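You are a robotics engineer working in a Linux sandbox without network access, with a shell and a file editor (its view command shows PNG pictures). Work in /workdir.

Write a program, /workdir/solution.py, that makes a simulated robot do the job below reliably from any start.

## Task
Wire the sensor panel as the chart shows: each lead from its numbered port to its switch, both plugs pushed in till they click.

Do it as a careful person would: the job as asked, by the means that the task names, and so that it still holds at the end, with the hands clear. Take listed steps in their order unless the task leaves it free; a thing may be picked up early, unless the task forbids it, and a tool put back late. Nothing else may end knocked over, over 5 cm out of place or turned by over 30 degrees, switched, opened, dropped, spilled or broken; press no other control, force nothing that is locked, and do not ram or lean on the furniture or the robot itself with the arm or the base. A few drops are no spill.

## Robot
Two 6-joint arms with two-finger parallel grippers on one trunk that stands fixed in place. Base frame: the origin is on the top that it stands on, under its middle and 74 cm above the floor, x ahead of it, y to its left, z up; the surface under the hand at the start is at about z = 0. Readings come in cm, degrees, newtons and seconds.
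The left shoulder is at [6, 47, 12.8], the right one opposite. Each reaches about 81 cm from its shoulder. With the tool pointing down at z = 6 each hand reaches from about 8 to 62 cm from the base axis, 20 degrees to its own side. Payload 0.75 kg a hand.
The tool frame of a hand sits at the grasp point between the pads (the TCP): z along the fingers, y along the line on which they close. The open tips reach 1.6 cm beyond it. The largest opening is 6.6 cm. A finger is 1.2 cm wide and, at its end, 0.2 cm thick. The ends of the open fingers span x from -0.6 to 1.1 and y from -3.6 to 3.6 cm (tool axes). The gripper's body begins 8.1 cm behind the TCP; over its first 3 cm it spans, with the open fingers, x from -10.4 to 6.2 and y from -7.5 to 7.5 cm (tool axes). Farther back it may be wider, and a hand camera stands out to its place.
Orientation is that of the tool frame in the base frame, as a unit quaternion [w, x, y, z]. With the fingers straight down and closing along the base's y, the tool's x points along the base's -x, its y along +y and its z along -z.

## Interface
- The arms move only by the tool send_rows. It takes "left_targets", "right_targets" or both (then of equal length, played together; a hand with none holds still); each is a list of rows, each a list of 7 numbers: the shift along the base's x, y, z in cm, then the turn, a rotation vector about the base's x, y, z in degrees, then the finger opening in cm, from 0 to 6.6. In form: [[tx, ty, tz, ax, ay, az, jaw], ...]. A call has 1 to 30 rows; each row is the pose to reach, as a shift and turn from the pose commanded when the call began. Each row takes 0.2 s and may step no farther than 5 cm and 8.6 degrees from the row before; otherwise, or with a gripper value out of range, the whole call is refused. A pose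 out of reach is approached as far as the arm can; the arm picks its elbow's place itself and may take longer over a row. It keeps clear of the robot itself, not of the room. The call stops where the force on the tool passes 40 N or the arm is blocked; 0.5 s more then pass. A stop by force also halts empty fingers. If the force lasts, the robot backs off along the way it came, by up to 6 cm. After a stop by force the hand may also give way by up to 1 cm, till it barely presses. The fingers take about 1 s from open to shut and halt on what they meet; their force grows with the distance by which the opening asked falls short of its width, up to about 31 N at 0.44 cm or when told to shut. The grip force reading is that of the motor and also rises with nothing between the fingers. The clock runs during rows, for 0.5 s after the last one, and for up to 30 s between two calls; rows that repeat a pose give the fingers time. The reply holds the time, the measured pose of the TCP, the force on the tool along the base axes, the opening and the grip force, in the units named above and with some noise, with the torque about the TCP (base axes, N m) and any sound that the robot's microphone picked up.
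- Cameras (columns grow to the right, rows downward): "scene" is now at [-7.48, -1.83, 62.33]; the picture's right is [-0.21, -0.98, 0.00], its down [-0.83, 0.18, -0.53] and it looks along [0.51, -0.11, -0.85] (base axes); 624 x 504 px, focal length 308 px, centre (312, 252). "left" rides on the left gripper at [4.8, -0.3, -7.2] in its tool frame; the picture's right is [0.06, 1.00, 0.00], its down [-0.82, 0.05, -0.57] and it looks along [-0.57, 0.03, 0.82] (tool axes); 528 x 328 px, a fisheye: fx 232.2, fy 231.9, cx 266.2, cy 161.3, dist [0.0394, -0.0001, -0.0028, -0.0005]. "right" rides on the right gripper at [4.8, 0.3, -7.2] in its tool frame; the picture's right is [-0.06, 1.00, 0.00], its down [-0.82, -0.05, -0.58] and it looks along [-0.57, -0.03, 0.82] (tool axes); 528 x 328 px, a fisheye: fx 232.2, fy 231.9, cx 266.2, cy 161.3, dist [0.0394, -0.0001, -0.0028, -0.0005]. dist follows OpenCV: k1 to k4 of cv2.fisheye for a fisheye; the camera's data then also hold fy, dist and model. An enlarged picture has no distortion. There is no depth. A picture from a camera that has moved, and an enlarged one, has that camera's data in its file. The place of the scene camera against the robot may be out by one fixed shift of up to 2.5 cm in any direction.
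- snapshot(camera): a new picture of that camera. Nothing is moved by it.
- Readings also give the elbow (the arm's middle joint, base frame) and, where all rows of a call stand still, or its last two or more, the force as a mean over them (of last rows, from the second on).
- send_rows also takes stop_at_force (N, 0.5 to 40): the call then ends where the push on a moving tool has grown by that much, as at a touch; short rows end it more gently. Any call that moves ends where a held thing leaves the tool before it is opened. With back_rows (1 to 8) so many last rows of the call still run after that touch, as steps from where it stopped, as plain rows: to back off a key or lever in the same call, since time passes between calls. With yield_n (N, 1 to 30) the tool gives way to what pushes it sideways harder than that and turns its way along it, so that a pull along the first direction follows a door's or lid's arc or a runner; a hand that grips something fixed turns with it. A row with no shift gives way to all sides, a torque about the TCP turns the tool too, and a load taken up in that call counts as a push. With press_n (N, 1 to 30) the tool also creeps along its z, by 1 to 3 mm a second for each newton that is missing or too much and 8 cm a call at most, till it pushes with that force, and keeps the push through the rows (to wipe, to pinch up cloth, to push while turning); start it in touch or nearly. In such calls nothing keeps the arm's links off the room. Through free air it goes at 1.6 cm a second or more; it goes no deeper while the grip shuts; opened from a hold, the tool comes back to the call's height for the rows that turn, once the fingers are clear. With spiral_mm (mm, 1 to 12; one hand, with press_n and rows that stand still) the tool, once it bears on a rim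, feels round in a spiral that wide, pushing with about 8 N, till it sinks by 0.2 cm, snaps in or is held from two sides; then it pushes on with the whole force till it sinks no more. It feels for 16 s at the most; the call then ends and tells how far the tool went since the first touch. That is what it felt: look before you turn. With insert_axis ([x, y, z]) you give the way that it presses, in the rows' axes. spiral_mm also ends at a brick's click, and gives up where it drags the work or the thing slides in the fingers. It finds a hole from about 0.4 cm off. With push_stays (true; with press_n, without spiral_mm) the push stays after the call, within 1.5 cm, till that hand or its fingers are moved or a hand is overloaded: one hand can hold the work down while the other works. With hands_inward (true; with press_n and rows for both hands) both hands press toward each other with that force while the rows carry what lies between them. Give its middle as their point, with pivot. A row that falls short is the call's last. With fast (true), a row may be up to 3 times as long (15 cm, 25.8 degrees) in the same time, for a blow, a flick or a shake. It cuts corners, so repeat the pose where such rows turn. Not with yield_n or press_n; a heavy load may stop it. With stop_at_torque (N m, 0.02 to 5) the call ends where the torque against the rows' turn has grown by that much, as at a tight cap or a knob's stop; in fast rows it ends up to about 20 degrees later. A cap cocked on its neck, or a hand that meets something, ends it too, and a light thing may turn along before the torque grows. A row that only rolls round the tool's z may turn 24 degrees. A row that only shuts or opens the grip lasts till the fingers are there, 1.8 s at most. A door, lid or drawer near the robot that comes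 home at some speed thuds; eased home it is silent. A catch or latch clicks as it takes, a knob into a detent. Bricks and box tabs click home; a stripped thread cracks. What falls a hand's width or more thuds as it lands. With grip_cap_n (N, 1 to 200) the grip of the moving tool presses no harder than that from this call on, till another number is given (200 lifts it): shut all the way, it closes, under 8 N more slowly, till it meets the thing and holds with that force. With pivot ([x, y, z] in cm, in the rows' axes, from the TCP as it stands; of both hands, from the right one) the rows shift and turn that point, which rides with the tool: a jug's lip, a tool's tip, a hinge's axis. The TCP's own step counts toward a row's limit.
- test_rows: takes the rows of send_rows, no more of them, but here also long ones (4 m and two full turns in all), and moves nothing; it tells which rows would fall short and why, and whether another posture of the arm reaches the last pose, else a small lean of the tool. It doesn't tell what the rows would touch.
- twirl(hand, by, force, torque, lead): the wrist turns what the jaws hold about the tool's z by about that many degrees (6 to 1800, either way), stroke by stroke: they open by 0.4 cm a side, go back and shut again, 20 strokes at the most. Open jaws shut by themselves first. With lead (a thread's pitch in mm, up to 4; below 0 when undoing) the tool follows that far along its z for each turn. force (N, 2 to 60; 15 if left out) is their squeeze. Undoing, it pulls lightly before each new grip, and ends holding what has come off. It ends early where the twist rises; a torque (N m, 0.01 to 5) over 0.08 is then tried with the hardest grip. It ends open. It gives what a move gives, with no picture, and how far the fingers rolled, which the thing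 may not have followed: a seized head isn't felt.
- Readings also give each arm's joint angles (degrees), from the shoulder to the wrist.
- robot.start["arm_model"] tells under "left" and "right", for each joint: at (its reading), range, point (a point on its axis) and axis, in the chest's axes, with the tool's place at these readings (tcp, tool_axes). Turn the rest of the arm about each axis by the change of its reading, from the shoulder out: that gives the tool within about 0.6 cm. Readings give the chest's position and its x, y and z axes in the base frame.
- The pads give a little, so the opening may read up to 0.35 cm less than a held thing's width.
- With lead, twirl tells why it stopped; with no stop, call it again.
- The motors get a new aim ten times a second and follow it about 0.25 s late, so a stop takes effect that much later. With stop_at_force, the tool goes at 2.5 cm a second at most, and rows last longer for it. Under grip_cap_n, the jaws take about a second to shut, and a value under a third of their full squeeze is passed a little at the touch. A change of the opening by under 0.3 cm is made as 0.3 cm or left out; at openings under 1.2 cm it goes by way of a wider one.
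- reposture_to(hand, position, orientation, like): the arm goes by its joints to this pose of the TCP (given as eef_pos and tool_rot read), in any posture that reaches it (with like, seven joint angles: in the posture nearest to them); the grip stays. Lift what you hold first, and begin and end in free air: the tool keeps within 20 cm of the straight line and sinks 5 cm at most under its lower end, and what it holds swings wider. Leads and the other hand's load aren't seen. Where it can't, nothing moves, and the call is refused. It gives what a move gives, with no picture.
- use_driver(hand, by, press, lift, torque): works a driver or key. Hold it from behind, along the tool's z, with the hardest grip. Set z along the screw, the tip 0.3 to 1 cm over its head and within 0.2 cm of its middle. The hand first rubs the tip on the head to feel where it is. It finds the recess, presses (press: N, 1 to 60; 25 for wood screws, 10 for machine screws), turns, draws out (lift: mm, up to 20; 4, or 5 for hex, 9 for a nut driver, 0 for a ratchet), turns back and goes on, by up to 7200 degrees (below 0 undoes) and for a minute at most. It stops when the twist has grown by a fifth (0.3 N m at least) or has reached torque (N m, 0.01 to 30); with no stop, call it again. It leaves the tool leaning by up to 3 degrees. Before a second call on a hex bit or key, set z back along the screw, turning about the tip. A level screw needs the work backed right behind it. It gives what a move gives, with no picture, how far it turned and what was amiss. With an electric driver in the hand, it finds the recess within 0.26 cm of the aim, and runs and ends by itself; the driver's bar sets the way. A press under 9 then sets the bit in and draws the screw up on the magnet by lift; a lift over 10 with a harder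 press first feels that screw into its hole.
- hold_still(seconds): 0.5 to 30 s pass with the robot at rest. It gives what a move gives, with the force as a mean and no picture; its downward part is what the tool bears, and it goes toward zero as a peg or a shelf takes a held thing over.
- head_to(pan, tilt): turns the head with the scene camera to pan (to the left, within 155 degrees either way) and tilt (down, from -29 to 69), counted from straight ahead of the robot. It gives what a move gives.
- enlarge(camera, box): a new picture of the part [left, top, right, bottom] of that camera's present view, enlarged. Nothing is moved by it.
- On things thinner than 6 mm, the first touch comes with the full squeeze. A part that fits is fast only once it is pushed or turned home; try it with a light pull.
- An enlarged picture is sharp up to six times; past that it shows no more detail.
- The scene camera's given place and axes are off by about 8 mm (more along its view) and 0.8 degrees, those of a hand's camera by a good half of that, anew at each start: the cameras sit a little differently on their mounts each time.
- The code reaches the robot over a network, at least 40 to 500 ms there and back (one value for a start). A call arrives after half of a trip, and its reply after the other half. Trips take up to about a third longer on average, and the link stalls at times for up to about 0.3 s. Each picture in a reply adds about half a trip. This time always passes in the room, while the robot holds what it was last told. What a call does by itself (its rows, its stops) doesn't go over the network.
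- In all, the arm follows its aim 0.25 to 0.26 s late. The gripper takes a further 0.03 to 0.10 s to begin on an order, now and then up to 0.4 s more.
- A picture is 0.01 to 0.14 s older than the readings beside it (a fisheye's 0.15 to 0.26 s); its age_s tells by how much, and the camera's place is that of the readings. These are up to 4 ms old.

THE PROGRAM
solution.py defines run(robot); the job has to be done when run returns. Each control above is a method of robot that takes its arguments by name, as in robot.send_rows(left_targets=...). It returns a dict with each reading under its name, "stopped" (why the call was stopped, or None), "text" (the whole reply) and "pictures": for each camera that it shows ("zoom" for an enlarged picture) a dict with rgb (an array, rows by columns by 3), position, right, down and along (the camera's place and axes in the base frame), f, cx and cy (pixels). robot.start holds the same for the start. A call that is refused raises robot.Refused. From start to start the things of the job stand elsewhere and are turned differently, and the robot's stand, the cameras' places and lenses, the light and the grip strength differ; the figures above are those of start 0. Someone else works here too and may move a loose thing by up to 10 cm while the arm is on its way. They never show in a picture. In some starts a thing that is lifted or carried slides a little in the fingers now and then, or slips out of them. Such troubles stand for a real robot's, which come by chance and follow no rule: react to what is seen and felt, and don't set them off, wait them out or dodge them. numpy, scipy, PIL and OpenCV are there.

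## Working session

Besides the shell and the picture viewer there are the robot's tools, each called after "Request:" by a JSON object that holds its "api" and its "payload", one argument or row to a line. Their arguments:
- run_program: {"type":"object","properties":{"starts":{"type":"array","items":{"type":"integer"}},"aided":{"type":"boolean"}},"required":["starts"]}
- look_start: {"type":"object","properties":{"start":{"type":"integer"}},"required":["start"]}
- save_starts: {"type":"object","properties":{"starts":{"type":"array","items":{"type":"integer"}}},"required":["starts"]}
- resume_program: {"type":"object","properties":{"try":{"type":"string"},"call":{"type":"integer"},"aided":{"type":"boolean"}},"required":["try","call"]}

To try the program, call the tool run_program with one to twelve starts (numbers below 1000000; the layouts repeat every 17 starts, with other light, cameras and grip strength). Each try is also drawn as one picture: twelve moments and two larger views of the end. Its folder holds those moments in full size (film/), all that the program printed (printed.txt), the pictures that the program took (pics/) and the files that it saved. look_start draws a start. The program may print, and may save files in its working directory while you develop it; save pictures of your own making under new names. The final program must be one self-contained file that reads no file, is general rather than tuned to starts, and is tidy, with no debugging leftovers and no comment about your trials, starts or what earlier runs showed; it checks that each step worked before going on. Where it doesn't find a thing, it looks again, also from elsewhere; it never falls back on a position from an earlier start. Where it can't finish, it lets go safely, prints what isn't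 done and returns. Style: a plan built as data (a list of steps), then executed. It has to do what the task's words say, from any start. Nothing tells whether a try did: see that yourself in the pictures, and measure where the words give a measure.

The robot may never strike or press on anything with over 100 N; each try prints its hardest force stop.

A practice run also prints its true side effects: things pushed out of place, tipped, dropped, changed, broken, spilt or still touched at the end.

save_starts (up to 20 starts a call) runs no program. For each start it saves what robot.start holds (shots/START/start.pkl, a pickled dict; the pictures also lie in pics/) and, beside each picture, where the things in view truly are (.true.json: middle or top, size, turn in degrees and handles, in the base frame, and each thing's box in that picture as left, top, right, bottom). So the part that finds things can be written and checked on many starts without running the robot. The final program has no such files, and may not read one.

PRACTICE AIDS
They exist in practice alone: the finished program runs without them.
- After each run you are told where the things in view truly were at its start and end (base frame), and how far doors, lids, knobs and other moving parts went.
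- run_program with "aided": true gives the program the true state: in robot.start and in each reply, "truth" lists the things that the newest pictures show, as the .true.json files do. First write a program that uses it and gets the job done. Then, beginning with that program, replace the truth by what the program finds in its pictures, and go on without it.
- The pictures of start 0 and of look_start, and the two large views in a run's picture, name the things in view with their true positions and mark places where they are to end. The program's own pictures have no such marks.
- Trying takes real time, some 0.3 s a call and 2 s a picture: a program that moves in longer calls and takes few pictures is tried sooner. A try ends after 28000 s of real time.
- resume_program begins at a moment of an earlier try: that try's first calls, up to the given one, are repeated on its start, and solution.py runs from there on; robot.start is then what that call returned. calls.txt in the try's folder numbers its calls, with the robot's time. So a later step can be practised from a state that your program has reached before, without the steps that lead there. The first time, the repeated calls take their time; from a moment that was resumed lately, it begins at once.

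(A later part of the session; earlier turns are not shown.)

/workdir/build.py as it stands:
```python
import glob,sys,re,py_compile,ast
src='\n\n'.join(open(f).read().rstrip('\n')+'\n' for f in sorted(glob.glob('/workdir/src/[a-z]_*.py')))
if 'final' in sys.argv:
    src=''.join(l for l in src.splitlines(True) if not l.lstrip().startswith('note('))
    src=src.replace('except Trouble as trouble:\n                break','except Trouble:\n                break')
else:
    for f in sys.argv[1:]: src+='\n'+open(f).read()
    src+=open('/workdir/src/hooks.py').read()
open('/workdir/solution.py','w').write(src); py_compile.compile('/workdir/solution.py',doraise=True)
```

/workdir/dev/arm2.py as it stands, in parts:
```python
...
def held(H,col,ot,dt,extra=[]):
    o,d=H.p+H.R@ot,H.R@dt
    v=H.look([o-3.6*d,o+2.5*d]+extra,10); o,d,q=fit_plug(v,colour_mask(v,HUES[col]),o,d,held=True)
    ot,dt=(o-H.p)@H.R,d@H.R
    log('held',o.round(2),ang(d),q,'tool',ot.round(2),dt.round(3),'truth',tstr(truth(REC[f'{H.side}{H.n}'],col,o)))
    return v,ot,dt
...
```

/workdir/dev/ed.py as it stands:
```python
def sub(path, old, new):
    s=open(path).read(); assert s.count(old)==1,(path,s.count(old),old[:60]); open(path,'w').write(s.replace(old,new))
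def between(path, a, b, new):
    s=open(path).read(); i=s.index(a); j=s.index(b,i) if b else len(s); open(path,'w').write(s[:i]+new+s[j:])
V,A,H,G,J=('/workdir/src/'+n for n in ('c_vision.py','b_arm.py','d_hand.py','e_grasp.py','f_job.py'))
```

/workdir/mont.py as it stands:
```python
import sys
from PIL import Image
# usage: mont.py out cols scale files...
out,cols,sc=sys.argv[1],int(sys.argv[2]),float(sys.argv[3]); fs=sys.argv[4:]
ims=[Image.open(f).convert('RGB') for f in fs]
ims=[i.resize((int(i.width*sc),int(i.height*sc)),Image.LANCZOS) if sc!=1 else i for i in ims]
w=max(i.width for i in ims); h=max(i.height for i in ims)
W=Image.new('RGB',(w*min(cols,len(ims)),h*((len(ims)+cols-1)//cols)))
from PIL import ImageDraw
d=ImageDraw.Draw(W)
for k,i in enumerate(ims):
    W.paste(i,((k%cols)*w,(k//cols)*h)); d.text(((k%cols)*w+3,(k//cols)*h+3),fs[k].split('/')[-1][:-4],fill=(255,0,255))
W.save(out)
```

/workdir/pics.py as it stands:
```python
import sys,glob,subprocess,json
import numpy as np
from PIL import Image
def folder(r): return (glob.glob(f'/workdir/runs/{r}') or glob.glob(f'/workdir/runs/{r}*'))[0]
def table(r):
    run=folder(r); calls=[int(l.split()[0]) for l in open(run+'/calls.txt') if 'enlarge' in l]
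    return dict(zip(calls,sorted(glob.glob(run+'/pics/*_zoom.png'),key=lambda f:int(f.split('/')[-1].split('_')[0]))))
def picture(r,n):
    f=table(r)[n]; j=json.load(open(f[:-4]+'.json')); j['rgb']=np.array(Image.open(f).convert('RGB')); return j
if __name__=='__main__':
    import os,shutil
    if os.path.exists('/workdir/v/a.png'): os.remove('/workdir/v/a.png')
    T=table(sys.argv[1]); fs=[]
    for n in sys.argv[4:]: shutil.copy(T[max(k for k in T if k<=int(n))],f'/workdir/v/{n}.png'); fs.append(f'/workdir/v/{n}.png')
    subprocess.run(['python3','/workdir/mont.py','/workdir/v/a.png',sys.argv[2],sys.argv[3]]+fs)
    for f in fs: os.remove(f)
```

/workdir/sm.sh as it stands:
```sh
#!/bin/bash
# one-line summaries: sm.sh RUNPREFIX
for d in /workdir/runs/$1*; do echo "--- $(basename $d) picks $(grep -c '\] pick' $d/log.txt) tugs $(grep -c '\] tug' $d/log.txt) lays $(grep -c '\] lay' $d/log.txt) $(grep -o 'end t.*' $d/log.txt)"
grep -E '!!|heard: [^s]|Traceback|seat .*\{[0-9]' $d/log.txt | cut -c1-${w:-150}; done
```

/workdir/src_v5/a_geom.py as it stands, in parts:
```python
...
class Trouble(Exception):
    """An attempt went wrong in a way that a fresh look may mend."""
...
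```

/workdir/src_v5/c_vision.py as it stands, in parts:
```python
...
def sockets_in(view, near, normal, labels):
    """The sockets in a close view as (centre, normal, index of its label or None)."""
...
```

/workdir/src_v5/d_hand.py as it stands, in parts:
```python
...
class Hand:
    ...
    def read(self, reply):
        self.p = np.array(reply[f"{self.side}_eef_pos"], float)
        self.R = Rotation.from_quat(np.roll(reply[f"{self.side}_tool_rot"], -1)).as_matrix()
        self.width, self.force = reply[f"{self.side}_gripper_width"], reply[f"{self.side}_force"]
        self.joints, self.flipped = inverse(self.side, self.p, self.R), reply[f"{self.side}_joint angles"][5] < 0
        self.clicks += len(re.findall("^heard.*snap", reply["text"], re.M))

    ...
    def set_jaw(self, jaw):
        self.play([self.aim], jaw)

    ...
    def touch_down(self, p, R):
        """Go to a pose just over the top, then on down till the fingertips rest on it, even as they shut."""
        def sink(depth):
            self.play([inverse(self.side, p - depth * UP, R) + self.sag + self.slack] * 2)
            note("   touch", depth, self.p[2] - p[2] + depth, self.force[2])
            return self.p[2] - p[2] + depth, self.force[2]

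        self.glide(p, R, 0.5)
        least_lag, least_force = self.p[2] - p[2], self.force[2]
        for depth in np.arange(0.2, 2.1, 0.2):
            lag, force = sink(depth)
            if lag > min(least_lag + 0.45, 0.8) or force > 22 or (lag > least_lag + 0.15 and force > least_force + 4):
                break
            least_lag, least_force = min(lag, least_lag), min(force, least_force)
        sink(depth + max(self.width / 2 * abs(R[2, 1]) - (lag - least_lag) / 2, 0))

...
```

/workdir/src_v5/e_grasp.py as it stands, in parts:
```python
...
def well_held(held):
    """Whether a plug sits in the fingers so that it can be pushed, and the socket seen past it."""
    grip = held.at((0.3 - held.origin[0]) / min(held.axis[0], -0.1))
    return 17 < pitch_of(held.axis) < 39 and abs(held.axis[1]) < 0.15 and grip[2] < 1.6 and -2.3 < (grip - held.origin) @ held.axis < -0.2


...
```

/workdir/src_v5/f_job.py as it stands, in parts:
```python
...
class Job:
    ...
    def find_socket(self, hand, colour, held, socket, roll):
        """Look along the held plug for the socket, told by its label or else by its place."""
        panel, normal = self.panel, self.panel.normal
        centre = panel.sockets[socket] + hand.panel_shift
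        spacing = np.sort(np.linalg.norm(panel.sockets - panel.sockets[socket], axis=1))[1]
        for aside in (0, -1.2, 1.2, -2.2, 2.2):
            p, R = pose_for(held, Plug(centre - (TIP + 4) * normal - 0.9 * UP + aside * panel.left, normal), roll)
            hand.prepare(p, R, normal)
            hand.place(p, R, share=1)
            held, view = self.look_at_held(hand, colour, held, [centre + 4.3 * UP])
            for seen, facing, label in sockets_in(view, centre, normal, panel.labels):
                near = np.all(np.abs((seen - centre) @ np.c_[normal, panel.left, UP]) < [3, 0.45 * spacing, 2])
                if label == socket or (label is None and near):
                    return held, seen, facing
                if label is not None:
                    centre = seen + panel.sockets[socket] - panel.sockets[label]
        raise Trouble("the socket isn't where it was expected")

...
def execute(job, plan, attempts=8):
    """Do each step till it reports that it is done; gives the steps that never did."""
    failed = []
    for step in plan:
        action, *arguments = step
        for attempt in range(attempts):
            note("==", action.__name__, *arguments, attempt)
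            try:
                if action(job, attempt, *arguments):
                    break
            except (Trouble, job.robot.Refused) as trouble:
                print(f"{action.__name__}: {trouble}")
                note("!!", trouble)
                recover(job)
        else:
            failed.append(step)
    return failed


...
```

Request:
{"api": "run_program", "payload": {
  "starts": [51,52,53,54,55,56,57,58,59,60,61,62],
  "aided": true
}}

```text
start 51: the program ran to its end; ended at 761 s after 505 calls; force stops 0; side effects: none; picture: runs/042_start51/film.png
truly, at the start (base frame, cm): orange lead middle [31.7, 1.1, 0.4]; orange plug middle [31.0, 25.5, 0.7], turned 3.0 degrees; orange plug middle [31.8, -23.3, 0.7], turned 173.0 degrees; green lead middle [33.5, -15.9, 0.4]; green plug middle [35.5, 8.3, 0.7], turned 167.0 degrees; green plug middle [33.7, -40.3, 0.7], turned 1.0 degrees; yellow lead middle [11.3, -6.5, 0.3]; yellow plug middle [14.0, 17.8, 0.7], turned -3.0 degrees; yellow plug middle [8.3, -30.9, 0.7], turned 170.0 degrees; purple lead middle [25.6, -20.5, 0.3]; purple plug middle [27.1, 3.9, 0.7], turned 0.0 degrees; purple plug middle [23.8, -45.0, 0.7], turned 173.0 degrees; blue lead middle [19.4, -1.1, 0.3]; blue plug middle [20.3, 23.4, 0.7], turned 175.0 degrees; blue plug middle [18.8, -25.6, 0.7], turned 2.0 degrees; wiring chart middle [57.8, -16.1, 17.3], turned -93.0 degrees
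truly, at the end (base frame, cm): orange lead middle [27.6, -2.1, 3.3]; orange plug middle [37.8, 7.0, 5.0], turned -95.0 degrees; orange plug middle [37.8, -1.5, 5.0], turned -89.0 degrees; green lead middle [26.0, -15.5, 2.1]; green plug middle [37.8, -4.9, 5.0], turned 75.0 degrees; green plug middle [37.8, -27.0, 5.0], turned 90.0 degrees; yellow lead middle [26.0, 3.8, 2.7]; yellow plug middle [37.8, 15.0, 5.0], turned 86.0 degrees; yellow plug middle [37.8, -8.3, 5.0], turned -89.0 degrees; purple lead middle [26.6, -28.5, 2.7]; purple plug middle [37.8, -42.0, 5.0], turned 90.0 degrees; purple plug middle [37.8, -15.1, 5.0], turned 90.0 degrees; blue lead middle [25.2, -26.1, 2.6]; blue plug middle [37.8, -18.5, 5.0], turned -92.0 degrees; blue plug middle [37.8, -34.5, 5.0], turned 147.0 degrees
All leads are plugged in as the chart shows.

start 52: the program ran to its end; ended at 958 s after 651 calls; force stops 0; side effects: none; picture: runs/042_start52/film.png
truly, at the start (base frame, cm): orange lead middle [42.1, -2.7, 0.5]; orange plug middle [40.0, 21.7, 0.7], turned -172.0 degrees; orange plug middle [42.9, -27.2, 0.7], turned 8.0 degrees; green lead middle [38.5, 15.7, 0.3]; green plug middle [39.9, 40.2, 0.7], turned 174.0 degrees; green plug middle [38.0, -8.8, 0.7], turned 1.0 degrees; yellow lead middle [16.8, 5.7, 0.3]; yellow plug middle [15.5, 30.2, 0.7], turned 6.0 degrees; yellow plug middle [17.9, -18.8, 0.7], turned 179.0 degrees; purple lead middle [41.4, 7.2, 0.3]; purple plug middle [37.9, 31.4, 0.7], turned 4.0 degrees; purple plug middle [43.6, -17.1, 0.7], turned 179.0 degrees; blue lead middle [30.1, -3.5, 0.3]; blue plug middle [25.3, 20.5, 0.7], turned -172.0 degrees; blue plug middle [35.1, -27.5, 0.7], turned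 15.0 degrees; wiring chart middle [63.1, 14.7, 17.3], turned -93.0 degrees
truly, at the end (base frame, cm): orange lead middle [30.1, 18.4, 2.4]; orange plug middle [42.8, 22.0, 5.0], turned -90.0 degrees; orange plug middle [42.8, 13.5, 5.0], turned -91.0 degrees; green lead middle [31.1, 0.3, 2.2]; green plug middle [42.8, 10.1, 5.0], turned 88.0 degrees; green plug middle [42.8, -12.0, 5.0], turned 83.0 degrees; yellow lead middle [30.9, 19.0, 2.9]; yellow plug middle [42.8, 6.7, 5.0], turned 87.0 degrees; yellow plug middle [42.8, 30.0, 5.0], turned -81.0 degrees; purple lead middle [32.7, -14.5, 2.2]; purple plug middle [42.8, -0.1, 5.0], turned 91.0 degrees; purple plug middle [42.8, -27.0, 4.9], turned 92.0 degrees; blue lead middle [30.4, -13.2, 2.7]; blue plug middle [42.8, -3.5, 5.0], turned -89.0 degrees; blue plug middle [42.8, -19.5, 5.0], turned 94.0 degrees
plug_in: stopped in row 3 (right hand): the held thing left the tool; the commanded pose is now the measured one
plug_in: the fingers didn't close on the purple plug alone
plug_in: the purple plug isn't where it was
plug_in: another lead lies across the blue plug
plug_in: another lead lies across the blue plug
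All leads are plugged in as the chart shows.

start 53: the program ran to its end; ended at 723 s after 511 calls; force stops 0; side effects: none; picture: runs/042_start53/film.png
truly, at the start (base frame, cm): orange lead middle [26.6, 5.9, 0.5]; orange plug middle [32.0, 29.5, 0.7], turned -5.0 degrees; orange plug middle [14.4, -14.1, 1.1], turned 118.0 degrees; green lead middle [33.6, -15.2, 0.3]; green plug middle [32.7, 9.2, 0.7], turned 179.0 degrees; green plug middle [34.8, -39.7, 0.7], turned 6.0 degrees; yellow lead middle [14.9, -1.7, 0.3]; yellow plug middle [19.0, 22.5, 0.7], turned -6.0 degrees; yellow plug middle [10.6, -25.8, 0.7], turned 166.0 degrees; purple lead middle [23.7, -5.1, 0.4]; purple plug middle [23.9, 19.3, 0.7], turned 3.0 degrees; purple plug middle [24.6, -29.5, 0.7], turned -177.0 degrees; blue lead middle [24.2, -19.2, 0.3]; blue plug middle [19.2, 4.7, 0.7], turned -171.0 degrees; blue plug middle [29.4, -43.2, 0.7], turned 14.0 degrees; wiring chart middle [60.3, -8.0, 17.3], turned -80.0 degrees
truly, at the end (base frame, cm): orange lead middle [25.0, 2.5, 2.6]; orange plug middle [37.8, 7.0, 5.0], turned -90.0 degrees; orange plug middle [37.8, -1.5, 5.0], turned -90.0 degrees; green lead middle [25.9, -15.0, 2.2]; green plug middle [37.8, -27.0, 4.9], turned 87.0 degrees; green plug middle [37.8, -4.9, 5.0], turned 91.0 degrees; yellow lead middle [25.9, 4.0, 2.9]; yellow plug middle [37.8, 15.0, 5.0], turned -84.0 degrees; yellow plug middle [37.8, -8.3, 5.0], turned -90.0 degrees; purple lead middle [26.6, -28.9, 2.6]; purple plug middle [37.8, -15.1, 5.0], turned -92.0 degrees; purple plug middle [37.8, -42.0, 5.0], turned -97.0 degrees; blue lead middle [25.3, -25.8, 2.6]; blue plug middle [37.8, -34.5, 5.0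], turned 84.0 degrees; blue plug middle [37.8, -18.5, 5.0], turned -93.0 degrees
plug_in: the blue plug isn't where it was
All leads are plugged in as the chart shows.

start 54: the program ran to its end; ended at 870 s after 542 calls; force stops 0; side effects: none; picture: runs/042_start54/film.png
truly, at the start (base frame, cm): orange lead middle [29.3, 13.3, 0.5]; orange plug middle [27.5, 37.3, 0.7], turned 175.0 degrees; orange plug middle [37.8, -9.3, 0.7], turned 27.0 degrees; green lead middle [34.6, 4.9, 0.3]; green plug middle [37.8, 29.1, 0.7], turned 7.0 degrees; green plug middle [27.7, -18.5, 0.7], turned 157.0 degrees; yellow lead middle [12.9, 3.9, 0.3]; yellow plug middle [13.8, 28.4, 0.7], turned 1.0 degrees; yellow plug middle [11.8, -20.5, 0.7], turned 174.0 degrees; purple lead middle [27.7, -11.1, 0.7]; purple plug middle [27.4, 11.1, 1.2], turned -23.0 degrees; purple plug middle [37.4, -33.0, 0.7], turned -159.0 degrees; blue lead middle [23.7, 8.6, 0.3]; blue plug middle [20.9, 32.7, 0.7], turned 19.0 degrees; blue plug middle [21.2, -15.6, 0.7], turned 165.0 degrees; wiring chart middle [57.6, 5.1, 17.3], turned -88.0 degrees
truly, at the end (base frame, cm): orange lead middle [25.1, 12.1, 2.6]; orange plug middle [37.8, 17.0, 5.0], turned 90.0 degrees; orange plug middle [37.8, 8.5, 5.0], turned 90.0 degrees; green lead middle [25.9, -6.4, 2.4]; green plug middle [37.8, 5.1, 5.0], turned -90.0 degrees; green plug middle [37.8, -17.0, 5.0], turned 92.0 degrees; yellow lead middle [25.8, 14.1, 3.3]; yellow plug middle [37.8, 25.0, 5.0], turned -84.0 degrees; yellow plug middle [37.8, 1.7, 5.0], turned -91.0 degrees; purple lead middle [26.8, -18.4, 2.5]; purple plug middle [37.8, -32.0, 5.0], turned -89.0 degrees; purple plug middle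 [37.8, -5.1, 5.0], turned -88.0 degrees; blue lead middle [25.2, -15.9, 2.7]; blue plug middle [37.8, -8.5, 5.1], turned -93.0 degrees; blue plug middle [37.8, -24.5, 5.0], turned -89.0 degrees
plug_in: another lead lies across the blue plug
plug_in: another lead lies across the blue plug
All leads are plugged in as the chart shows.

start 55: the program ran to its end; ended at 777 s after 574 calls; force stops 0; side effects: none; picture: runs/042_start55/film.png
truly, at the start (base frame, cm): orange lead middle [40.6, 2.3, 0.3]; orange plug middle [40.0, 26.8, 0.7], turned 3.0 degrees; orange plug middle [41.1, -22.2, 0.7], turned 178.0 degrees; green lead middle [39.9, -11.1, 0.4]; green plug middle [43.2, 13.2, 0.7], turned 173.0 degrees; green plug middle [37.1, -35.4, 0.7], turned 0.0 degrees; yellow lead middle [23.3, 9.8, 0.3]; yellow plug middle [24.1, 34.3, 0.7], turned 2.0 degrees; yellow plug middle [22.4, -14.7, 0.7], turned 175.0 degrees; purple lead middle [31.0, -4.3, 0.3]; purple plug middle [33.0, 20.1, 0.7], turned -1.0 degrees; purple plug middle [28.8, -28.7, 0.7], turned 172.0 degrees; blue lead middle [21.4, 0.9, 0.3]; blue plug middle [22.7, 25.3, 0.7], turned 174.0 degrees; blue plug middle [20.3, -23.6, 0.7], turned 1.0 degrees; wiring chart middle [67.4, -7.3, 17.3], turned -89.0 degrees
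truly, at the end (base frame, cm): orange lead middle [30.1, 13.1, 2.4]; orange plug middle [42.8, 17.1, 5.0], turned 91.0 degrees; orange plug middle [42.8, 8.5, 5.0], turned 98.0 degrees; green lead middle [30.9, -5.6, 2.2]; green plug middle [42.8, 5.1, 4.9], turned -84.0 degrees; green plug middle [42.8, -17.0, 5.0], turned -100.0 degrees; yellow lead middle [30.9, 14.0, 2.9]; yellow plug middle [42.8, 1.7, 4.9], turned 81.0 degrees; yellow plug middle [42.8, 25.0, 5.0], turned -91.0 degrees; purple lead middle [31.5, -18.9, 2.6]; purple plug middle [42.8, -5.1, 5.0], turned -89.0 degrees; purple plug middle [42.7, -32.0, 5.0], turned -105.0 degrees; blue lead middle [30.2, -16.2, 2.6]; blue plug middle [42.8, -8.5, 5.0], turned -87.0 degrees; blue plug middle [42.8, -24.5, 4.9], turned -93.0 degrees
plug_in: the fingers missed the orange cord
plug_in: another lead lies across the purple plug
All leads are plugged in as the chart shows.

start 56: the program ran to its end; ended at 1000 s after 765 calls; force stops 0; side effects: none; picture: runs/042_start56/film.png
truly, at the start (base frame, cm): orange lead middle [26.0, 15.2, 0.3]; orange plug middle [23.8, 39.6, 0.7], turned 9.0 degrees; orange plug middle [27.8, -9.2, 0.7], turned -179.0 degrees; green lead middle [36.7, 2.9, 0.4]; green plug middle [35.2, 27.0, 0.7], turned 171.0 degrees; green plug middle [38.6, -21.2, 0.7], turned -2.0 degrees; yellow lead middle [19.8, 14.9, 0.3]; yellow plug middle [17.5, 39.3, 0.7], turned 9.0 degrees; yellow plug middle [21.9, -9.5, 0.7], turned -178.0 degrees; purple lead middle [33.9, -5.6, 0.3]; purple plug middle [40.1, 18.0, 0.7], turned -14.0 degrees; purple plug middle [30.8, -29.8, 0.7], turned 174.0 degrees; blue lead middle [25.1, -0.6, 0.5]; blue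 plug middle [27.3, 23.8, 0.8], turned -179.0 degrees; blue plug middle [23.7, -25.1, 0.7], turned 1.0 degrees; wiring chart middle [65.8, 6.0, 17.3], turned -103.0 degrees
truly, at the end (base frame, cm): orange lead middle [30.1, 19.2, 2.6]; orange plug middle [42.8, 22.0, 5.0], turned 86.0 degrees; orange plug middle [42.8, 13.5, 5.0], turned -91.0 degrees; green lead middle [31.1, -0.2, 2.3]; green plug middle [42.8, 10.1, 5.0], turned 90.0 degrees; green plug middle [42.8, -12.0, 5.0], turned 92.0 degrees; yellow lead middle [31.0, 18.8, 2.7]; yellow plug middle [42.8, 6.7, 5.0], turned 86.0 degrees; yellow plug middle [42.7, 30.0, 5.0], turned -104.0 degrees; purple lead middle [35.5, -11.6, 3.1]; purple plug middle [42.8, -0.1, 5.0], turned -91.0 degrees; purple plug middle [42.8, -27.0, 5.0], turned -94.0 degrees; blue lead middle [30.2, -12.1, 2.9]; blue plug middle [42.8, -3.5, 5.0], turned 91.0 degrees; blue plug middle [42.7, -19.5, 5.0], turned -88.0 degrees
plug_in: another lead lies across the purple plug
plug_in: another lead lies across the purple plug
plug_in: another lead lies across the purple plug
plug_in: the purple plug has moved
plug_in: another lead lies across the yellow plug
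plug_in: another lead lies across the yellow plug
plug_in: another lead lies across the yellow plug
plug_in: another lead lies across the yellow plug
All leads are plugged in as the chart shows.

start 57: the program ran to its end; ended at 870 s after 537 calls; force stops 0; side effects: none; picture: runs/042_start57/film.png
truly, at the start (base frame, cm): orange lead middle [28.6, 17.6, 0.4]; orange plug middle [33.1, 41.7, 0.7], turned -7.0 degrees; orange plug middle [22.8, -6.2, 0.8], turned 167.0 degrees; green lead middle [34.5, 1.6, 0.3]; green plug middle [33.7, 26.1, 0.7], turned 179.0 degrees; green plug middle [35.7, -22.9, 0.7], turned 6.0 degrees; yellow lead middle [12.4, 11.5, 0.3]; yellow plug middle [14.1, 36.0, 0.7], turned -1.0 degrees; yellow plug middle [10.5, -12.9, 0.7], turned 172.0 degrees; purple lead middle [25.5, 8.2, 0.3]; purple plug middle [26.1, 32.4, 0.7], turned -1.0 degrees; purple plug middle [26.3, -16.2, 0.7], turned 174.0 degrees; blue lead middle [16.1, 3.9, 0.3]; blue plug middle [18.7, 28.3, 0.7], turned 171.0 degrees; blue plug middle [13.8, -20.5, 0.7], turned -2.0 degrees; wiring chart middle [59.7, 13.1, 17.3], turned -100.0 degrees
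truly, at the end (base frame, cm): orange lead middle [25.0, 23.6, 2.7]; orange plug middle [37.8, 18.5, 5.0], turned 90.0 degrees; orange plug middle [37.8, 27.0, 5.0], turned -92.0 degrees; green lead middle [26.0, 4.8, 2.2]; green plug middle [37.8, -7.0, 5.0], turned 88.0 degrees; green plug middle [37.8, 15.1, 5.0], turned 90.0 degrees; yellow lead middle [25.7, 24.0, 3.3]; yellow plug middle [37.7, 35.0, 5.0], turned -90.0 degrees; yellow plug middle [37.8, 11.7, 5.0], turned -90.0 degrees; purple lead middle [26.8, -9.3, 2.5]; purple plug middle [37.8, 4.9, 5.0], turned -91.0 degrees; purple plug middle [37.8, -22.0, 5.0], turned 93.0 degrees; blue lead middle [25.2, -6.3, 2.5]; blue plug middle [37.8, 1.5, 5.0], turned -90.0 degrees; blue plug middle [37.7, -14.5, 5.0], turned 94.0 degrees
plug_in: another lead lies across the yellow plug
All leads are plugged in as the chart shows.

start 58: the program ran to its end; ended at 911 s after 590 calls; force stops 1, the hardest at 43 N; side effects: none; picture: runs/042_start58/film.png
truly, at the start (base frame, cm): orange lead middle [23.4, -2.0, 0.3]; orange plug middle [23.3, 22.5, 0.7], turned 4.0 degrees; orange plug middle [23.3, -26.5, 0.7], turned 177.0 degrees; green lead middle [34.6, 5.6, 0.3]; green plug middle [34.0, 30.0, 0.7], turned 178.0 degrees; green plug middle [35.3, -18.9, 0.7], turned 5.0 degrees; yellow lead middle [12.5, -3.5, 0.3]; yellow plug middle [9.7, 20.9, 0.7], turned 10.0 degrees; yellow plug middle [15.0, -27.8, 0.7], turned -177.0 degrees; purple lead middle [36.9, -13.6, 0.3]; purple plug middle [37.3, 10.9, 0.7], turned 2.0 degrees; purple plug middle [36.3, -38.1, 0.7], turned 175.0 degrees; blue lead middle [19.7, -10.5, 0.3]; blue plug middle [18.4, 13.9, 0.7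], turned -180.0 degrees; blue plug middle [21.3, -35.0, 0.7], turned 7.0 degrees; wiring chart middle [62.5, -3.0, 17.3], turned -82.0 degrees
truly, at the end (base frame, cm): orange lead middle [25.1, 8.8, 2.4]; orange plug middle [37.8, 12.0, 5.0], turned 44.0 degrees; orange plug middle [37.8, 3.5, 5.0], turned -90.0 degrees; green lead middle [26.2, -12.8, 2.5]; green plug middle [37.8, 0.1, 5.0], turned -90.0 degrees; green plug middle [37.8, -22.0, 5.0], turned -90.0 degrees; yellow lead middle [25.9, 8.8, 2.9]; yellow plug middle [37.8, 20.0, 5.0], turned 55.0 degrees; yellow plug middle [37.8, -3.3, 4.9], turned -94.0 degrees; purple lead middle [26.5, -23.4, 2.5]; purple plug middle [37.8, -37.0, 5.0], turned 89.0 degrees; purple plug middle [37.8, -10.1, 5.0], turned 90.0 degrees; blue lead middle [25.2, -21.2, 2.5]; blue plug middle [37.8, -13.5, 5.0], turned -86.0 degrees; blue plug middle [37.7, -29.5, 4.9], turned -99.0 degrees
plug_in: stopped in row 1 (right hand): the force on the tool passed its limit at 43 N (the readings are from after the stop); the commanded pose is now the measured one
plug_in: the purple plug has moved
plug_in: the purple plug isn't where it was
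All leads are plugged in as the chart shows.

start 59: the program ran to its end; ended at 979 s after 638 calls; force stops 0; side effects: none; picture: runs/042_start59/film.png
truly, at the start (base frame, cm): orange lead middle [23.3, 1.2, 0.3]; orange plug middle [22.8, 25.6, 0.7], turned 4.0 degrees; orange plug middle [23.6, -23.3, 0.7], turned 177.0 degrees; green lead middle [33.7, -16.2, 0.3]; green plug middle [35.9, 8.2, 0.7], turned 174.0 degrees; green plug middle [31.8, -40.6, 0.7], turned -1.0 degrees; yellow lead middle [14.8, -7.0, 0.3]; yellow plug middle [13.8, 17.5, 0.7], turned 6.0 degrees; yellow plug middle [15.6, -31.5, 0.7], turned 179.0 degrees; purple lead middle [35.0, -4.0, 0.4]; purple plug middle [34.3, 20.3, 0.7], turned -2.0 degrees; purple plug middle [34.6, -28.2, 0.7], turned 170.0 degrees; blue lead middle [28.5, -5.4, 0.3]; blue plug middle [28.6, 19.0, 0.7], turned 177.0 degrees; blue plug middle [28.7, -29.9, 0.7], turned 4.0 degrees; wiring chart middle [62.2, -18.1, 17.3], turned -93.0 degrees
truly, at the end (base frame, cm): orange lead middle [27.1, -1.9, 3.3]; orange plug middle [37.8, 7.0, 5.0], turned -91.0 degrees; orange plug middle [37.8, -1.5, 5.0], turned 90.0 degrees; green lead middle [25.9, -15.7, 2.4]; green plug middle [37.8, -4.9, 5.0], turned -89.0 degrees; green plug middle [37.8, -27.0, 5.0], turned 93.0 degrees; yellow lead middle [25.9, 3.6, 3.1]; yellow plug middle [37.8, 15.0, 5.0], turned -91.0 degrees; yellow plug middle [37.8, -8.3, 5.1], turned -86.0 degrees; purple lead middle [26.8, -29.0, 3.1]; purple plug middle [37.8, -15.1, 5.0], turned -90.0 degrees; purple plug middle [37.8, -42.0, 5.0], turned -90.0 degrees; blue lead middle [25.3, -27.9, 3.1]; blue plug middle [37.8, -34.5, 5.0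], turned 90.0 degrees; blue plug middle [37.8, -18.5, 5.0], turned 92.0 degrees
plug_in: the fingers missed the purple cord
plug_in: another lead lies across the blue plug
plug_in: another lead lies across the blue plug
plug_in: another lead lies across the blue plug
All leads are plugged in as the chart shows.

start 60: the program ran to its end; ended at 863 s after 517 calls; force stops 0; side effects: none; picture: runs/042_start60/film.png
truly, at the start (base frame, cm): orange lead middle [17.4, 8.9, 0.3]; orange plug middle [14.9, 33.3, 0.7], turned 9.0 degrees; orange plug middle [19.6, -15.5, 0.7], turned -178.0 degrees; green lead middle [24.8, 6.5, 0.4]; green plug middle [21.0, 30.7, 0.7], turned -172.0 degrees; green plug middle [27.9, -17.8, 0.7], turned 11.0 degrees; yellow lead middle [10.5, 5.7, 0.3]; yellow plug middle [10.5, 30.2, 0.7], turned 3.0 degrees; yellow plug middle [10.3, -18.8, 0.7], turned 176.0 degrees; purple lead middle [25.5, -3.8, 0.3]; purple plug middle [20.6, 19.7, 0.7], turned 3.0 degrees; purple plug middle [31.5, -27.1, 0.7], turned -179.0 degrees; blue lead middle [17.6, -12.6, 0.3]; blue plug middle [14.2, 11.6, 0.7], turned -175.0 degrees; blue plug middle [21.2, -36.9, 0.7], turned 12.0 degrees; wiring chart middle [53.2, -1.0, 17.3], turned -94.0 degrees
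truly, at the end (base frame, cm): orange lead middle [20.3, 14.6, 2.7]; orange plug middle [32.8, 8.5, 5.0], turned 90.0 degrees; orange plug middle [32.8, 17.0, 5.0], turned -94.0 degrees; green lead middle [21.3, -7.6, 3.2]; green plug middle [32.8, 5.0, 5.0], turned 91.0 degrees; green plug middle [32.7, -17.0, 5.0], turned -90.0 degrees; yellow lead middle [21.2, 14.2, 2.3]; yellow plug middle [32.8, 25.0, 5.0], turned 90.0 degrees; yellow plug middle [32.8, 1.7, 5.0], turned -111.0 degrees; purple lead middle [21.8, -17.8, 2.5]; purple plug middle [32.7, -32.0, 4.9], turned -84.0 degrees; purple plug middle [32.7, -5.2, 5.0], turned 90.0 degrees; blue lead middle [20.2, -16.8, 2.9]; blue plug middle [32.8, -24.5, 5.0], turned 92.0 degrees; blue plug middle [32.8, -8.5, 5.0], turned -92.0 degrees
plug_in: another lead came up with the blue plug
plug_in: the pin or the socket can't be seen well
All leads are plugged in as the chart shows.

start 61: the program ran to its end; ended at 937 s after 700 calls; force stops 0; side effects: none; picture: runs/042_start61/film.png
truly, at the start (base frame, cm): orange lead middle [27.7, 6.6, 0.3]; orange plug middle [27.7, 31.1, 0.7], turned 3.0 degrees; orange plug middle [27.5, -17.9, 0.7], turned 176.0 degrees; green lead middle [41.1, -1.9, 0.3]; green plug middle [43.6, 22.5, 0.7], turned 171.0 degrees; green plug middle [38.8, -26.3, 0.7], turned -2.0 degrees; yellow lead middle [18.5, 3.4, 0.3]; yellow plug middle [17.1, 27.8, 0.7], turned 7.0 degrees; yellow plug middle [19.7, -21.1, 0.7], turned 180.0 degrees; purple lead middle [31.5, -1.1, 0.3]; purple plug middle [32.6, 23.3, 0.7], turned 1.0 degrees; purple plug middle [30.1, -25.6, 0.7], turned 174.0 degrees; blue lead middle [23.0, -10.6, 0.3]; blue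 plug middle [24.4, 13.9, 0.7], turned 174.0 degrees; blue plug middle [21.9, -35.1, 0.7], turned 1.0 degrees; wiring chart middle [62.6, -7.9, 17.3], turned -92.0 degrees
truly, at the end (base frame, cm): orange lead middle [29.7, 12.8, 2.7]; orange plug middle [42.8, 17.0, 5.0], turned -93.0 degrees; orange plug middle [42.7, 8.5, 5.0], turned -89.0 degrees; green lead middle [31.0, -5.5, 2.3]; green plug middle [42.8, 5.1, 5.0], turned 87.0 degrees; green plug middle [42.8, -17.0, 5.0], turned 90.0 degrees; yellow lead middle [30.8, 13.7, 3.0]; yellow plug middle [42.8, 25.0, 5.0], turned -85.0 degrees; yellow plug middle [42.8, 1.7, 5.0], turned -91.0 degrees; purple lead middle [31.8, -19.7, 2.5]; purple plug middle [42.8, -5.1, 5.0], turned -85.0 degrees; purple plug middle [42.7, -32.0, 5.0], turned -95.0 degrees; blue lead middle [30.2, -16.3, 2.6]; blue plug middle [42.7, -24.5, 4.9], turned -77.0 degrees; blue plug middle [42.8, -8.5, 5.0], turned 88.0 degrees
plug_in: another lead lies across the purple plug
plug_in: another lead lies across the orange plug
plug_in: another lead lies across the orange plug
All leads are plugged in as the chart shows.

start 62: the program ran to its end; ended at 936 s after 573 calls; force stops 0; side effects: none; picture: runs/042_start62/film.png
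truly, at the start (base frame, cm): orange lead middle [30.3, 7.3, 0.6]; orange plug middle [30.9, 31.6, 0.7], turned 176.0 degrees; orange plug middle [36.0, -16.0, 0.7], turned 26.0 degrees; green lead middle [37.1, -10.1, 0.4]; green plug middle [37.4, 14.4, 0.7], turned 176.0 degrees; green plug middle [36.5, -34.6, 0.8], turned -10.0 degrees; yellow lead middle [22.3, 1.1, 0.3]; yellow plug middle [25.6, 25.3, 0.7], turned -5.0 degrees; yellow plug middle [18.7, -23.2, 0.7], turned 168.0 degrees; purple lead middle [35.5, -19.7, 0.3]; purple plug middle [32.2, 4.5, 0.7], turned 12.0 degrees; purple plug middle [39.3, -43.9, 0.7], turned -175.0 degrees; blue lead middle [26.3, -16.3, 0.3]; blue plug middle [24.0, 8.1, 0.7], turned -177.0 degrees; blue plug middle [29.3, -40.6, 0.7], turned 10.0 degrees; wiring chart middle [65.9, -9.8, 17.3], turned -86.0 degrees
truly, at the end (base frame, cm): orange lead middle [32.0, 3.4, 2.8]; orange plug middle [42.8, 12.0, 5.0], turned 80.0 degrees; orange plug middle [42.8, 3.5, 5.0], turned -90.0 degrees; green lead middle [32.3, -7.5, 2.7]; green plug middle [42.8, -22.0, 5.0], turned 89.0 degrees; green plug middle [42.8, 0.1, 5.0], turned 93.0 degrees; yellow lead middle [31.0, 9.2, 2.7]; yellow plug middle [42.8, 20.0, 5.0], turned 82.0 degrees; yellow plug middle [42.8, -3.2, 5.0], turned -91.0 degrees; purple lead middle [31.6, -23.6, 2.4]; purple plug middle [42.8, -37.0, 5.0], turned 83.0 degrees; purple plug middle [42.8, -10.1, 5.0], turned 91.0 degrees; blue lead middle [30.2, -21.5, 2.6]; blue plug middle [42.8, -13.5, 5.0], turned -39.0 degrees; blue plug middle [42.8, -29.5, 4.9], turned 153.0 degrees
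plug_in: another lead lies across the blue plug
All leads are plugged in as the chart shows.
```

```bash
cd /workdir; ./sm.sh 042 | grep -e '---'; f() { echo "=== $1"; grep -B$3 "$2" runs/042_start$1/log.txt | grep -v 'place\|  seat' | cut -c1-190; }; f 58 '!! stopped' 12; f 58 '!! the purple' 4; f 53 '!! the blue' 4; f 52 "!! the purple plug isn" 4; f 60 '!! the pin' 14; f 56 'has moved' 3
```

```text
--- 042_start51 picks 11 tugs 1 lays 1 end t 758.6
--- 042_start52 picks 16 tugs 2 lays 1 end t 954.5
--- 042_start53 picks 11 tugs 1 lays 0 end t 719.7
--- 042_start54 picks 12 tugs 1 lays 0 end t 865.0
--- 042_start55 picks 13 tugs 2 lays 2 end t 774.9
--- 042_start56 picks 18 tugs 5 lays 0 end t 997.3
--- 042_start57 picks 12 tugs 1 lays 1 end t 866.3
--- 042_start58 picks 12 tugs 2 lays 0 end t 907.1
--- 042_start59 picks 15 tugs 3 lays 2 end t 975.2
--- 042_start60 picks 12 tugs 0 lays 0 end t 858.6
--- 042_start61 picks 13 tugs 4 lays 0 end t 934.4
--- 042_start62 picks 12 tugs 2 lays 1 end t 931.8
=== 58
[34] survey {'o': [(23, -26, -90, 0.99), (23, 21, 89, 0.98)], 'y': [(10, 19, 96, 0.99), (15, -27, -83, 0.98)], 'g': [(35, -18, -86, 0.98), (34, 28, 92, 0.98)], 'b': [(18, 12, 93, 0.99), (21,
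[46] tug purple [ 36.2 -32.2   0.7] -90 right 32 35 22 gap 2.8 to [ 26.37 -26.84   2.81]
[51]    cord [-0.46  0.    0.  ] [-0.47  0.    0.  ]
[51]    hold [ 0.   -1.3   2.94]
[54]    touch 0.2 0.2 1.1
[55]    touch 0.4 0.23 2.2
[56]    touch 0.6 0.34 4.3
[57]    touch 0.8 0.53 13.8
[58]    touch 1.14 0.84 23.3
[59]    ** ['stopped in row 1 (right hand): the force on the tool passed its limit at 43 N (the readings are from after the stop); the commanded pose is now the measured one']
[59] !! stopped in row 1 (right hand): the force on the tool passed its limit at 43 N (the readings are from after the stop); the commanded pose is now the measured one
=== 58
[102] survey {'o': [(22, -25, -93, 0.99), (23, 21, 92, 0.98)], 'y': [(10, 19, 96, 0.99), (15, -27, -83, 0.98)], 'g': [(34, 28, 86, 0.98), (24, -17, -93, 0.88)], 'b': [(18, 12, 93, 0.99), (21
[103] pick purple right 0 28 0 0.0 gap 8.9
[106]    seen [ 32.66 -35.12   0.91] -99 0 1.0 0.81 shift [ 2.77 -3.62  0.  ]
[106] !! the purple plug has moved
--
[149] == plug_in purple 5 0
[155] survey {'o': [(23, 21, 93, 0.98), (23, -25, -93, 0.98)], 'y': [(8, 19, 94, 0.98), (10, -27, -85, 0.98)], 'g': [(34, 28, 80, 0.98), (29, -18, -96, 0.97)], 'b': [(18, 12, 94, 0.99), (21,
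[156] pick purple right 0 22 0 0.5 gap 22.1
[159] !! the purple plug isn't where it was
=== 53
[253]    seen [ 20.34 -13.67   2.14] 62 8 1.0 0.88 shift [ 0.12 -0.41  0.  ]
[254]    regrasp -10 28 -8
[256]    seen [ 21.26 -12.34   0.32] 69 -3 0.24
[256] !! the blue plug isn't where it was
=== 52
[231] pick purple left 0 28 0 4.1 gap 17.5
[234]    seen [28.33 -1.43  1.22] -58 -24 0.83 0.36 shift [ 1.25 -0.33  0.  ]
[237]    seen [28.29 -1.45  1.17] -58 -9 0.26
[237] !! the purple plug isn't where it was
=== 60
[315]    down [0.03 0.04 0.39] z 2.78
[316]    shut 1.3 [-0.11  0.02  0.19]
[318]    held [-0.77  0.    1.73] [-0.88 -0.    0.47] 0.7 w 1.29
[318] insert orange 1 left 0
[323]    held [-0.53  0.56  2.95] [-0.59  0.29  0.75] 0.34 w 1.29
[323]    socket [ 0.02  0.11 -0.04] 1 0.87
[325]    held [-0.21  0.81  1.7 ] [-0.57  0.4   0.72] 0.27 w 1.29
[325]    ring doubt 0.22
[327]    held [-0.7   0.73  2.97] [-0.64  0.35  0.68] 0.23 w 1.29
[327]    ring doubt 0.24
[327] !! the pin or the socket can't be seen well
=== 56
[287]    ** ["right hand would fall short: row 17 (row 17: the arm would meet the robot's body; short by 1.4 cm and 0.0 degrees; no clear posture reaches the last pose from here; it does wit
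[288] pick purple right 10 28 8 1.2 gap 33.4
[291]    seen [6.96 0.72 0.79] 114 -1 1.0 0.78 shift [-3.42 -2.1   0.  ]
[291] !! the purple plug has moved
```

```bash
cd /workdir && python3 pics.py 042_start60 3 0.55 323 325 327; cp v/a.png v/b.png; python3 pics.py 042_start53 3 0.55 253 256; cp v/a.png v/c.png;  python3 pics.py 042_start52 3 0.55 234 237; python3 mont.py v/d.png 1 1 v/b.png v/c.png v/a.png; sed -n '/\[318\]/,/\[345\]/p' runs/042_start60/log.txt | cut -c1-170
```

```text
[318]    held [-0.77  0.    1.73] [-0.88 -0.    0.47] 0.7 w 1.29
[318] insert orange 1 left 0
[322]    place [ 0.14 -0.19  0.05] [ 0.14 -0.07 -0.28] sag [-0.24  0.9  -0.08  0.46 -0.24 -1.02]
[323]    held [-0.53  0.56  2.95] [-0.59  0.29  0.75] 0.34 w 1.29
[323]    socket [ 0.02  0.11 -0.04] 1 0.87
[324]    place [-0.13 -0.03  0.1 ] [-0.13  0.79 -0.9 ] sag [-0.4   1.31 -0.23  0.65  0.39 -1.6 ]
[325]    held [-0.21  0.81  1.7 ] [-0.57  0.4   0.72] 0.27 w 1.29
[325]    ring doubt 0.22
[326]    place [ 0.12 -0.11  0.18] [-0.27  0.11 -0.28] sag [-0.57  1.47 -0.17  0.63  0.63 -1.83]
[327]    held [-0.7   0.73  2.97] [-0.64  0.35  0.68] 0.23 w 1.29
[327]    ring doubt 0.24
[327] !! the pin or the socket can't be seen well
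[334] == plug_in orange 1 1
[338]   seat 3:-0.04(-0.01) 5:0.01(0.01) 6:-0.05(0.01) 7:-0.02(0.00) 8:-0.17(-0.00) 9:0.09(-0.02) set()
[338] survey {'o': [(9, 6, -66, 1.0), (23, 18, -59, 0.99)], 'y': [(7, -17, -96, 1.0), (4, 31, 88, 1.0)]}
[339] pick orange left 0 22 0 1.0 gap 11.0
[342]    seen [23.96 16.45  1.49] -56 2 1.0 0.82 shift [ 0.67 -0.86  0.  ]
[344]    place [-0.26  0.05  0.01] [-0.45  0.25 -0.72] sag [-0.91  1.05  0.41  4.68 -2.05 -5.34]
[345]    seen [24.02 16.55  1.39] -56 2 0.84
```

View /workdir/v/d.png

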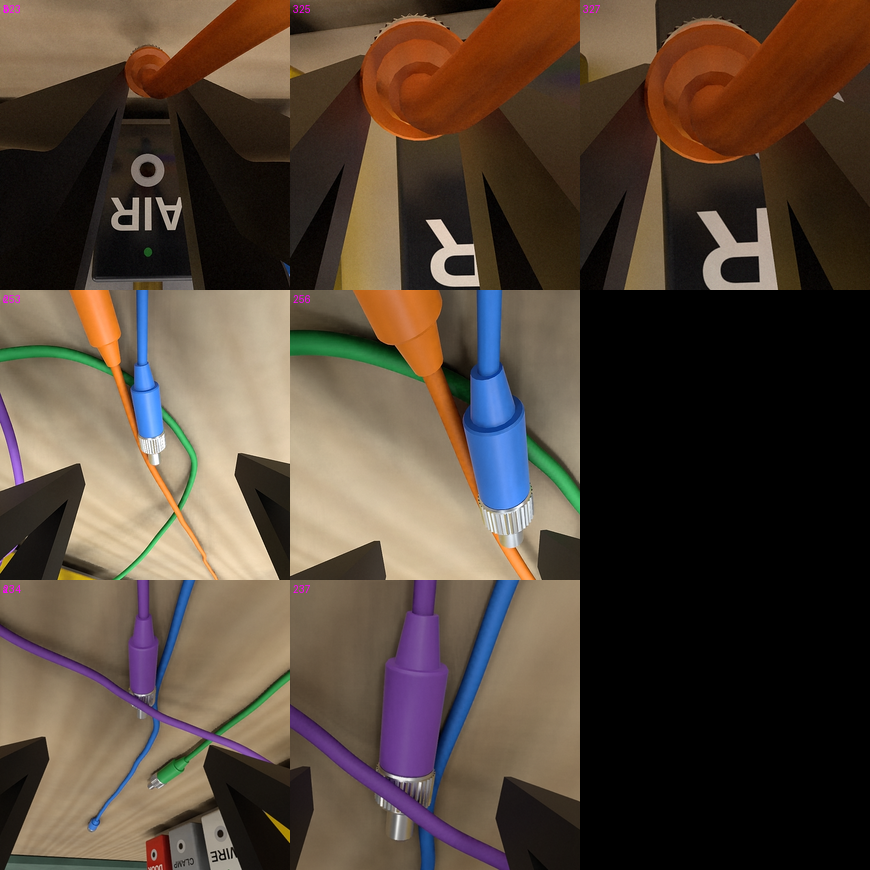

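```bash
cd /workdir && grep -h -A1 '\] insert' runs/04*/log.txt >/dev/null; cat > /tmp/t20.py <<'EOF'
import glob,re,numpy as np
np.set_printoptions(precision=2,suppress=True,linewidth=200)
rows=[]
for f in sorted(glob.glob('/workdir/runs/0[34][0-9]_*/log.txt')):
    for blk in re.split(r'\n(?=\[\d+\] == )',open(f).read()):
        if '] insert' not in blk: continue
        b=blk.split('] insert')[1]; m=re.search(r'held \[(.*?)\] \[(.*?)\] (\S+)',b)
        if not m: continue
        o=np.array(m[1].split(),float); a=np.array(m[2].split(),float); s=float(m[3]); ok='snap' in b
        rows.append((f.split('/')[-2],o,np.degrees(np.arcsin(a[2])),a[1],s,ok))
print(len(rows))
for r in rows:
    if r[4]<0.5 or abs(r[3])>0.12 or not 19<r[2]<37 or not r[5]: print(*r[:2],np.array(r[2:5]),r[5])
EOF
python3 /tmp/t20.py
```

```text
621
031_start16 [-1.17 -0.    1.77] [28.69 -0.    0.71] False
032_start13 [-0.78 -0.01  1.17] [17.46  0.    0.81] True
032_start15 [0.44 0.03 1.57] [59.32  0.06  0.33] False
033_start23 [-0.35 -0.22  1.42] [26.74  0.08  0.78] False
033_start23 [-0.36 -0.54  1.22] [20.49 -0.08  0.79] False
033_start23 [-0.38 -0.41  1.46] [26.74 -0.02  0.82] False
033_start24 [-0.72 -0.02  1.61] [26.74 -0.01  0.79] False
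035_start22 [-1.11 -0.07  1.48] [17.46 -0.01  0.83] True
036_start37 [-1.97 -0.06  2.75] [5.74 0.   0.41] False
036_start40 [-0.6  -0.02  2.15] [37.59 -0.01  0.75] True
041_start48 [-1.06  0.02  1.49] [16.26  0.01  0.74] True
042_start60 [-0.53  0.56  2.95] [48.59  0.29  0.34] False
042_start61 [-0.74  0.    1.22] [1.15 0.   0.73] True
```

```bash
cd /workdir && cat > /tmp/e17.py <<'EOF'
exec(open('dev/ed.py').read())
sub(J,'''            for seen, facing, label in sockets_in(view''','''            if held.score < 0.45 and not well_held(held):
                raise Trouble(f"the {colour} plug has turned in the fingers")
            for seen, facing, label in sockets_in(view''')
sub(H,'''        sink(depth + max(self.width / 2 * abs(R[2, 1]) - (lag - least_lag) / 2, 0))''','''        if abs(R[2, 1]) > 0.1:
            lift = max(self.width - 1.5, 0) / 2 * abs(R[2, 1])
            self.set_jaw(1.5)
            sink(depth + lift)''')
sub(J,'''            except (Trouble, job.robot.Refused) as trouble:
                print(f"{action''','''            except (Trouble, ValueError, job.robot.Refused) as trouble:
                print(f"{action''')
EOF
python3 /tmp/e17.py; python3 build.py
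```

```text
(no output)
```

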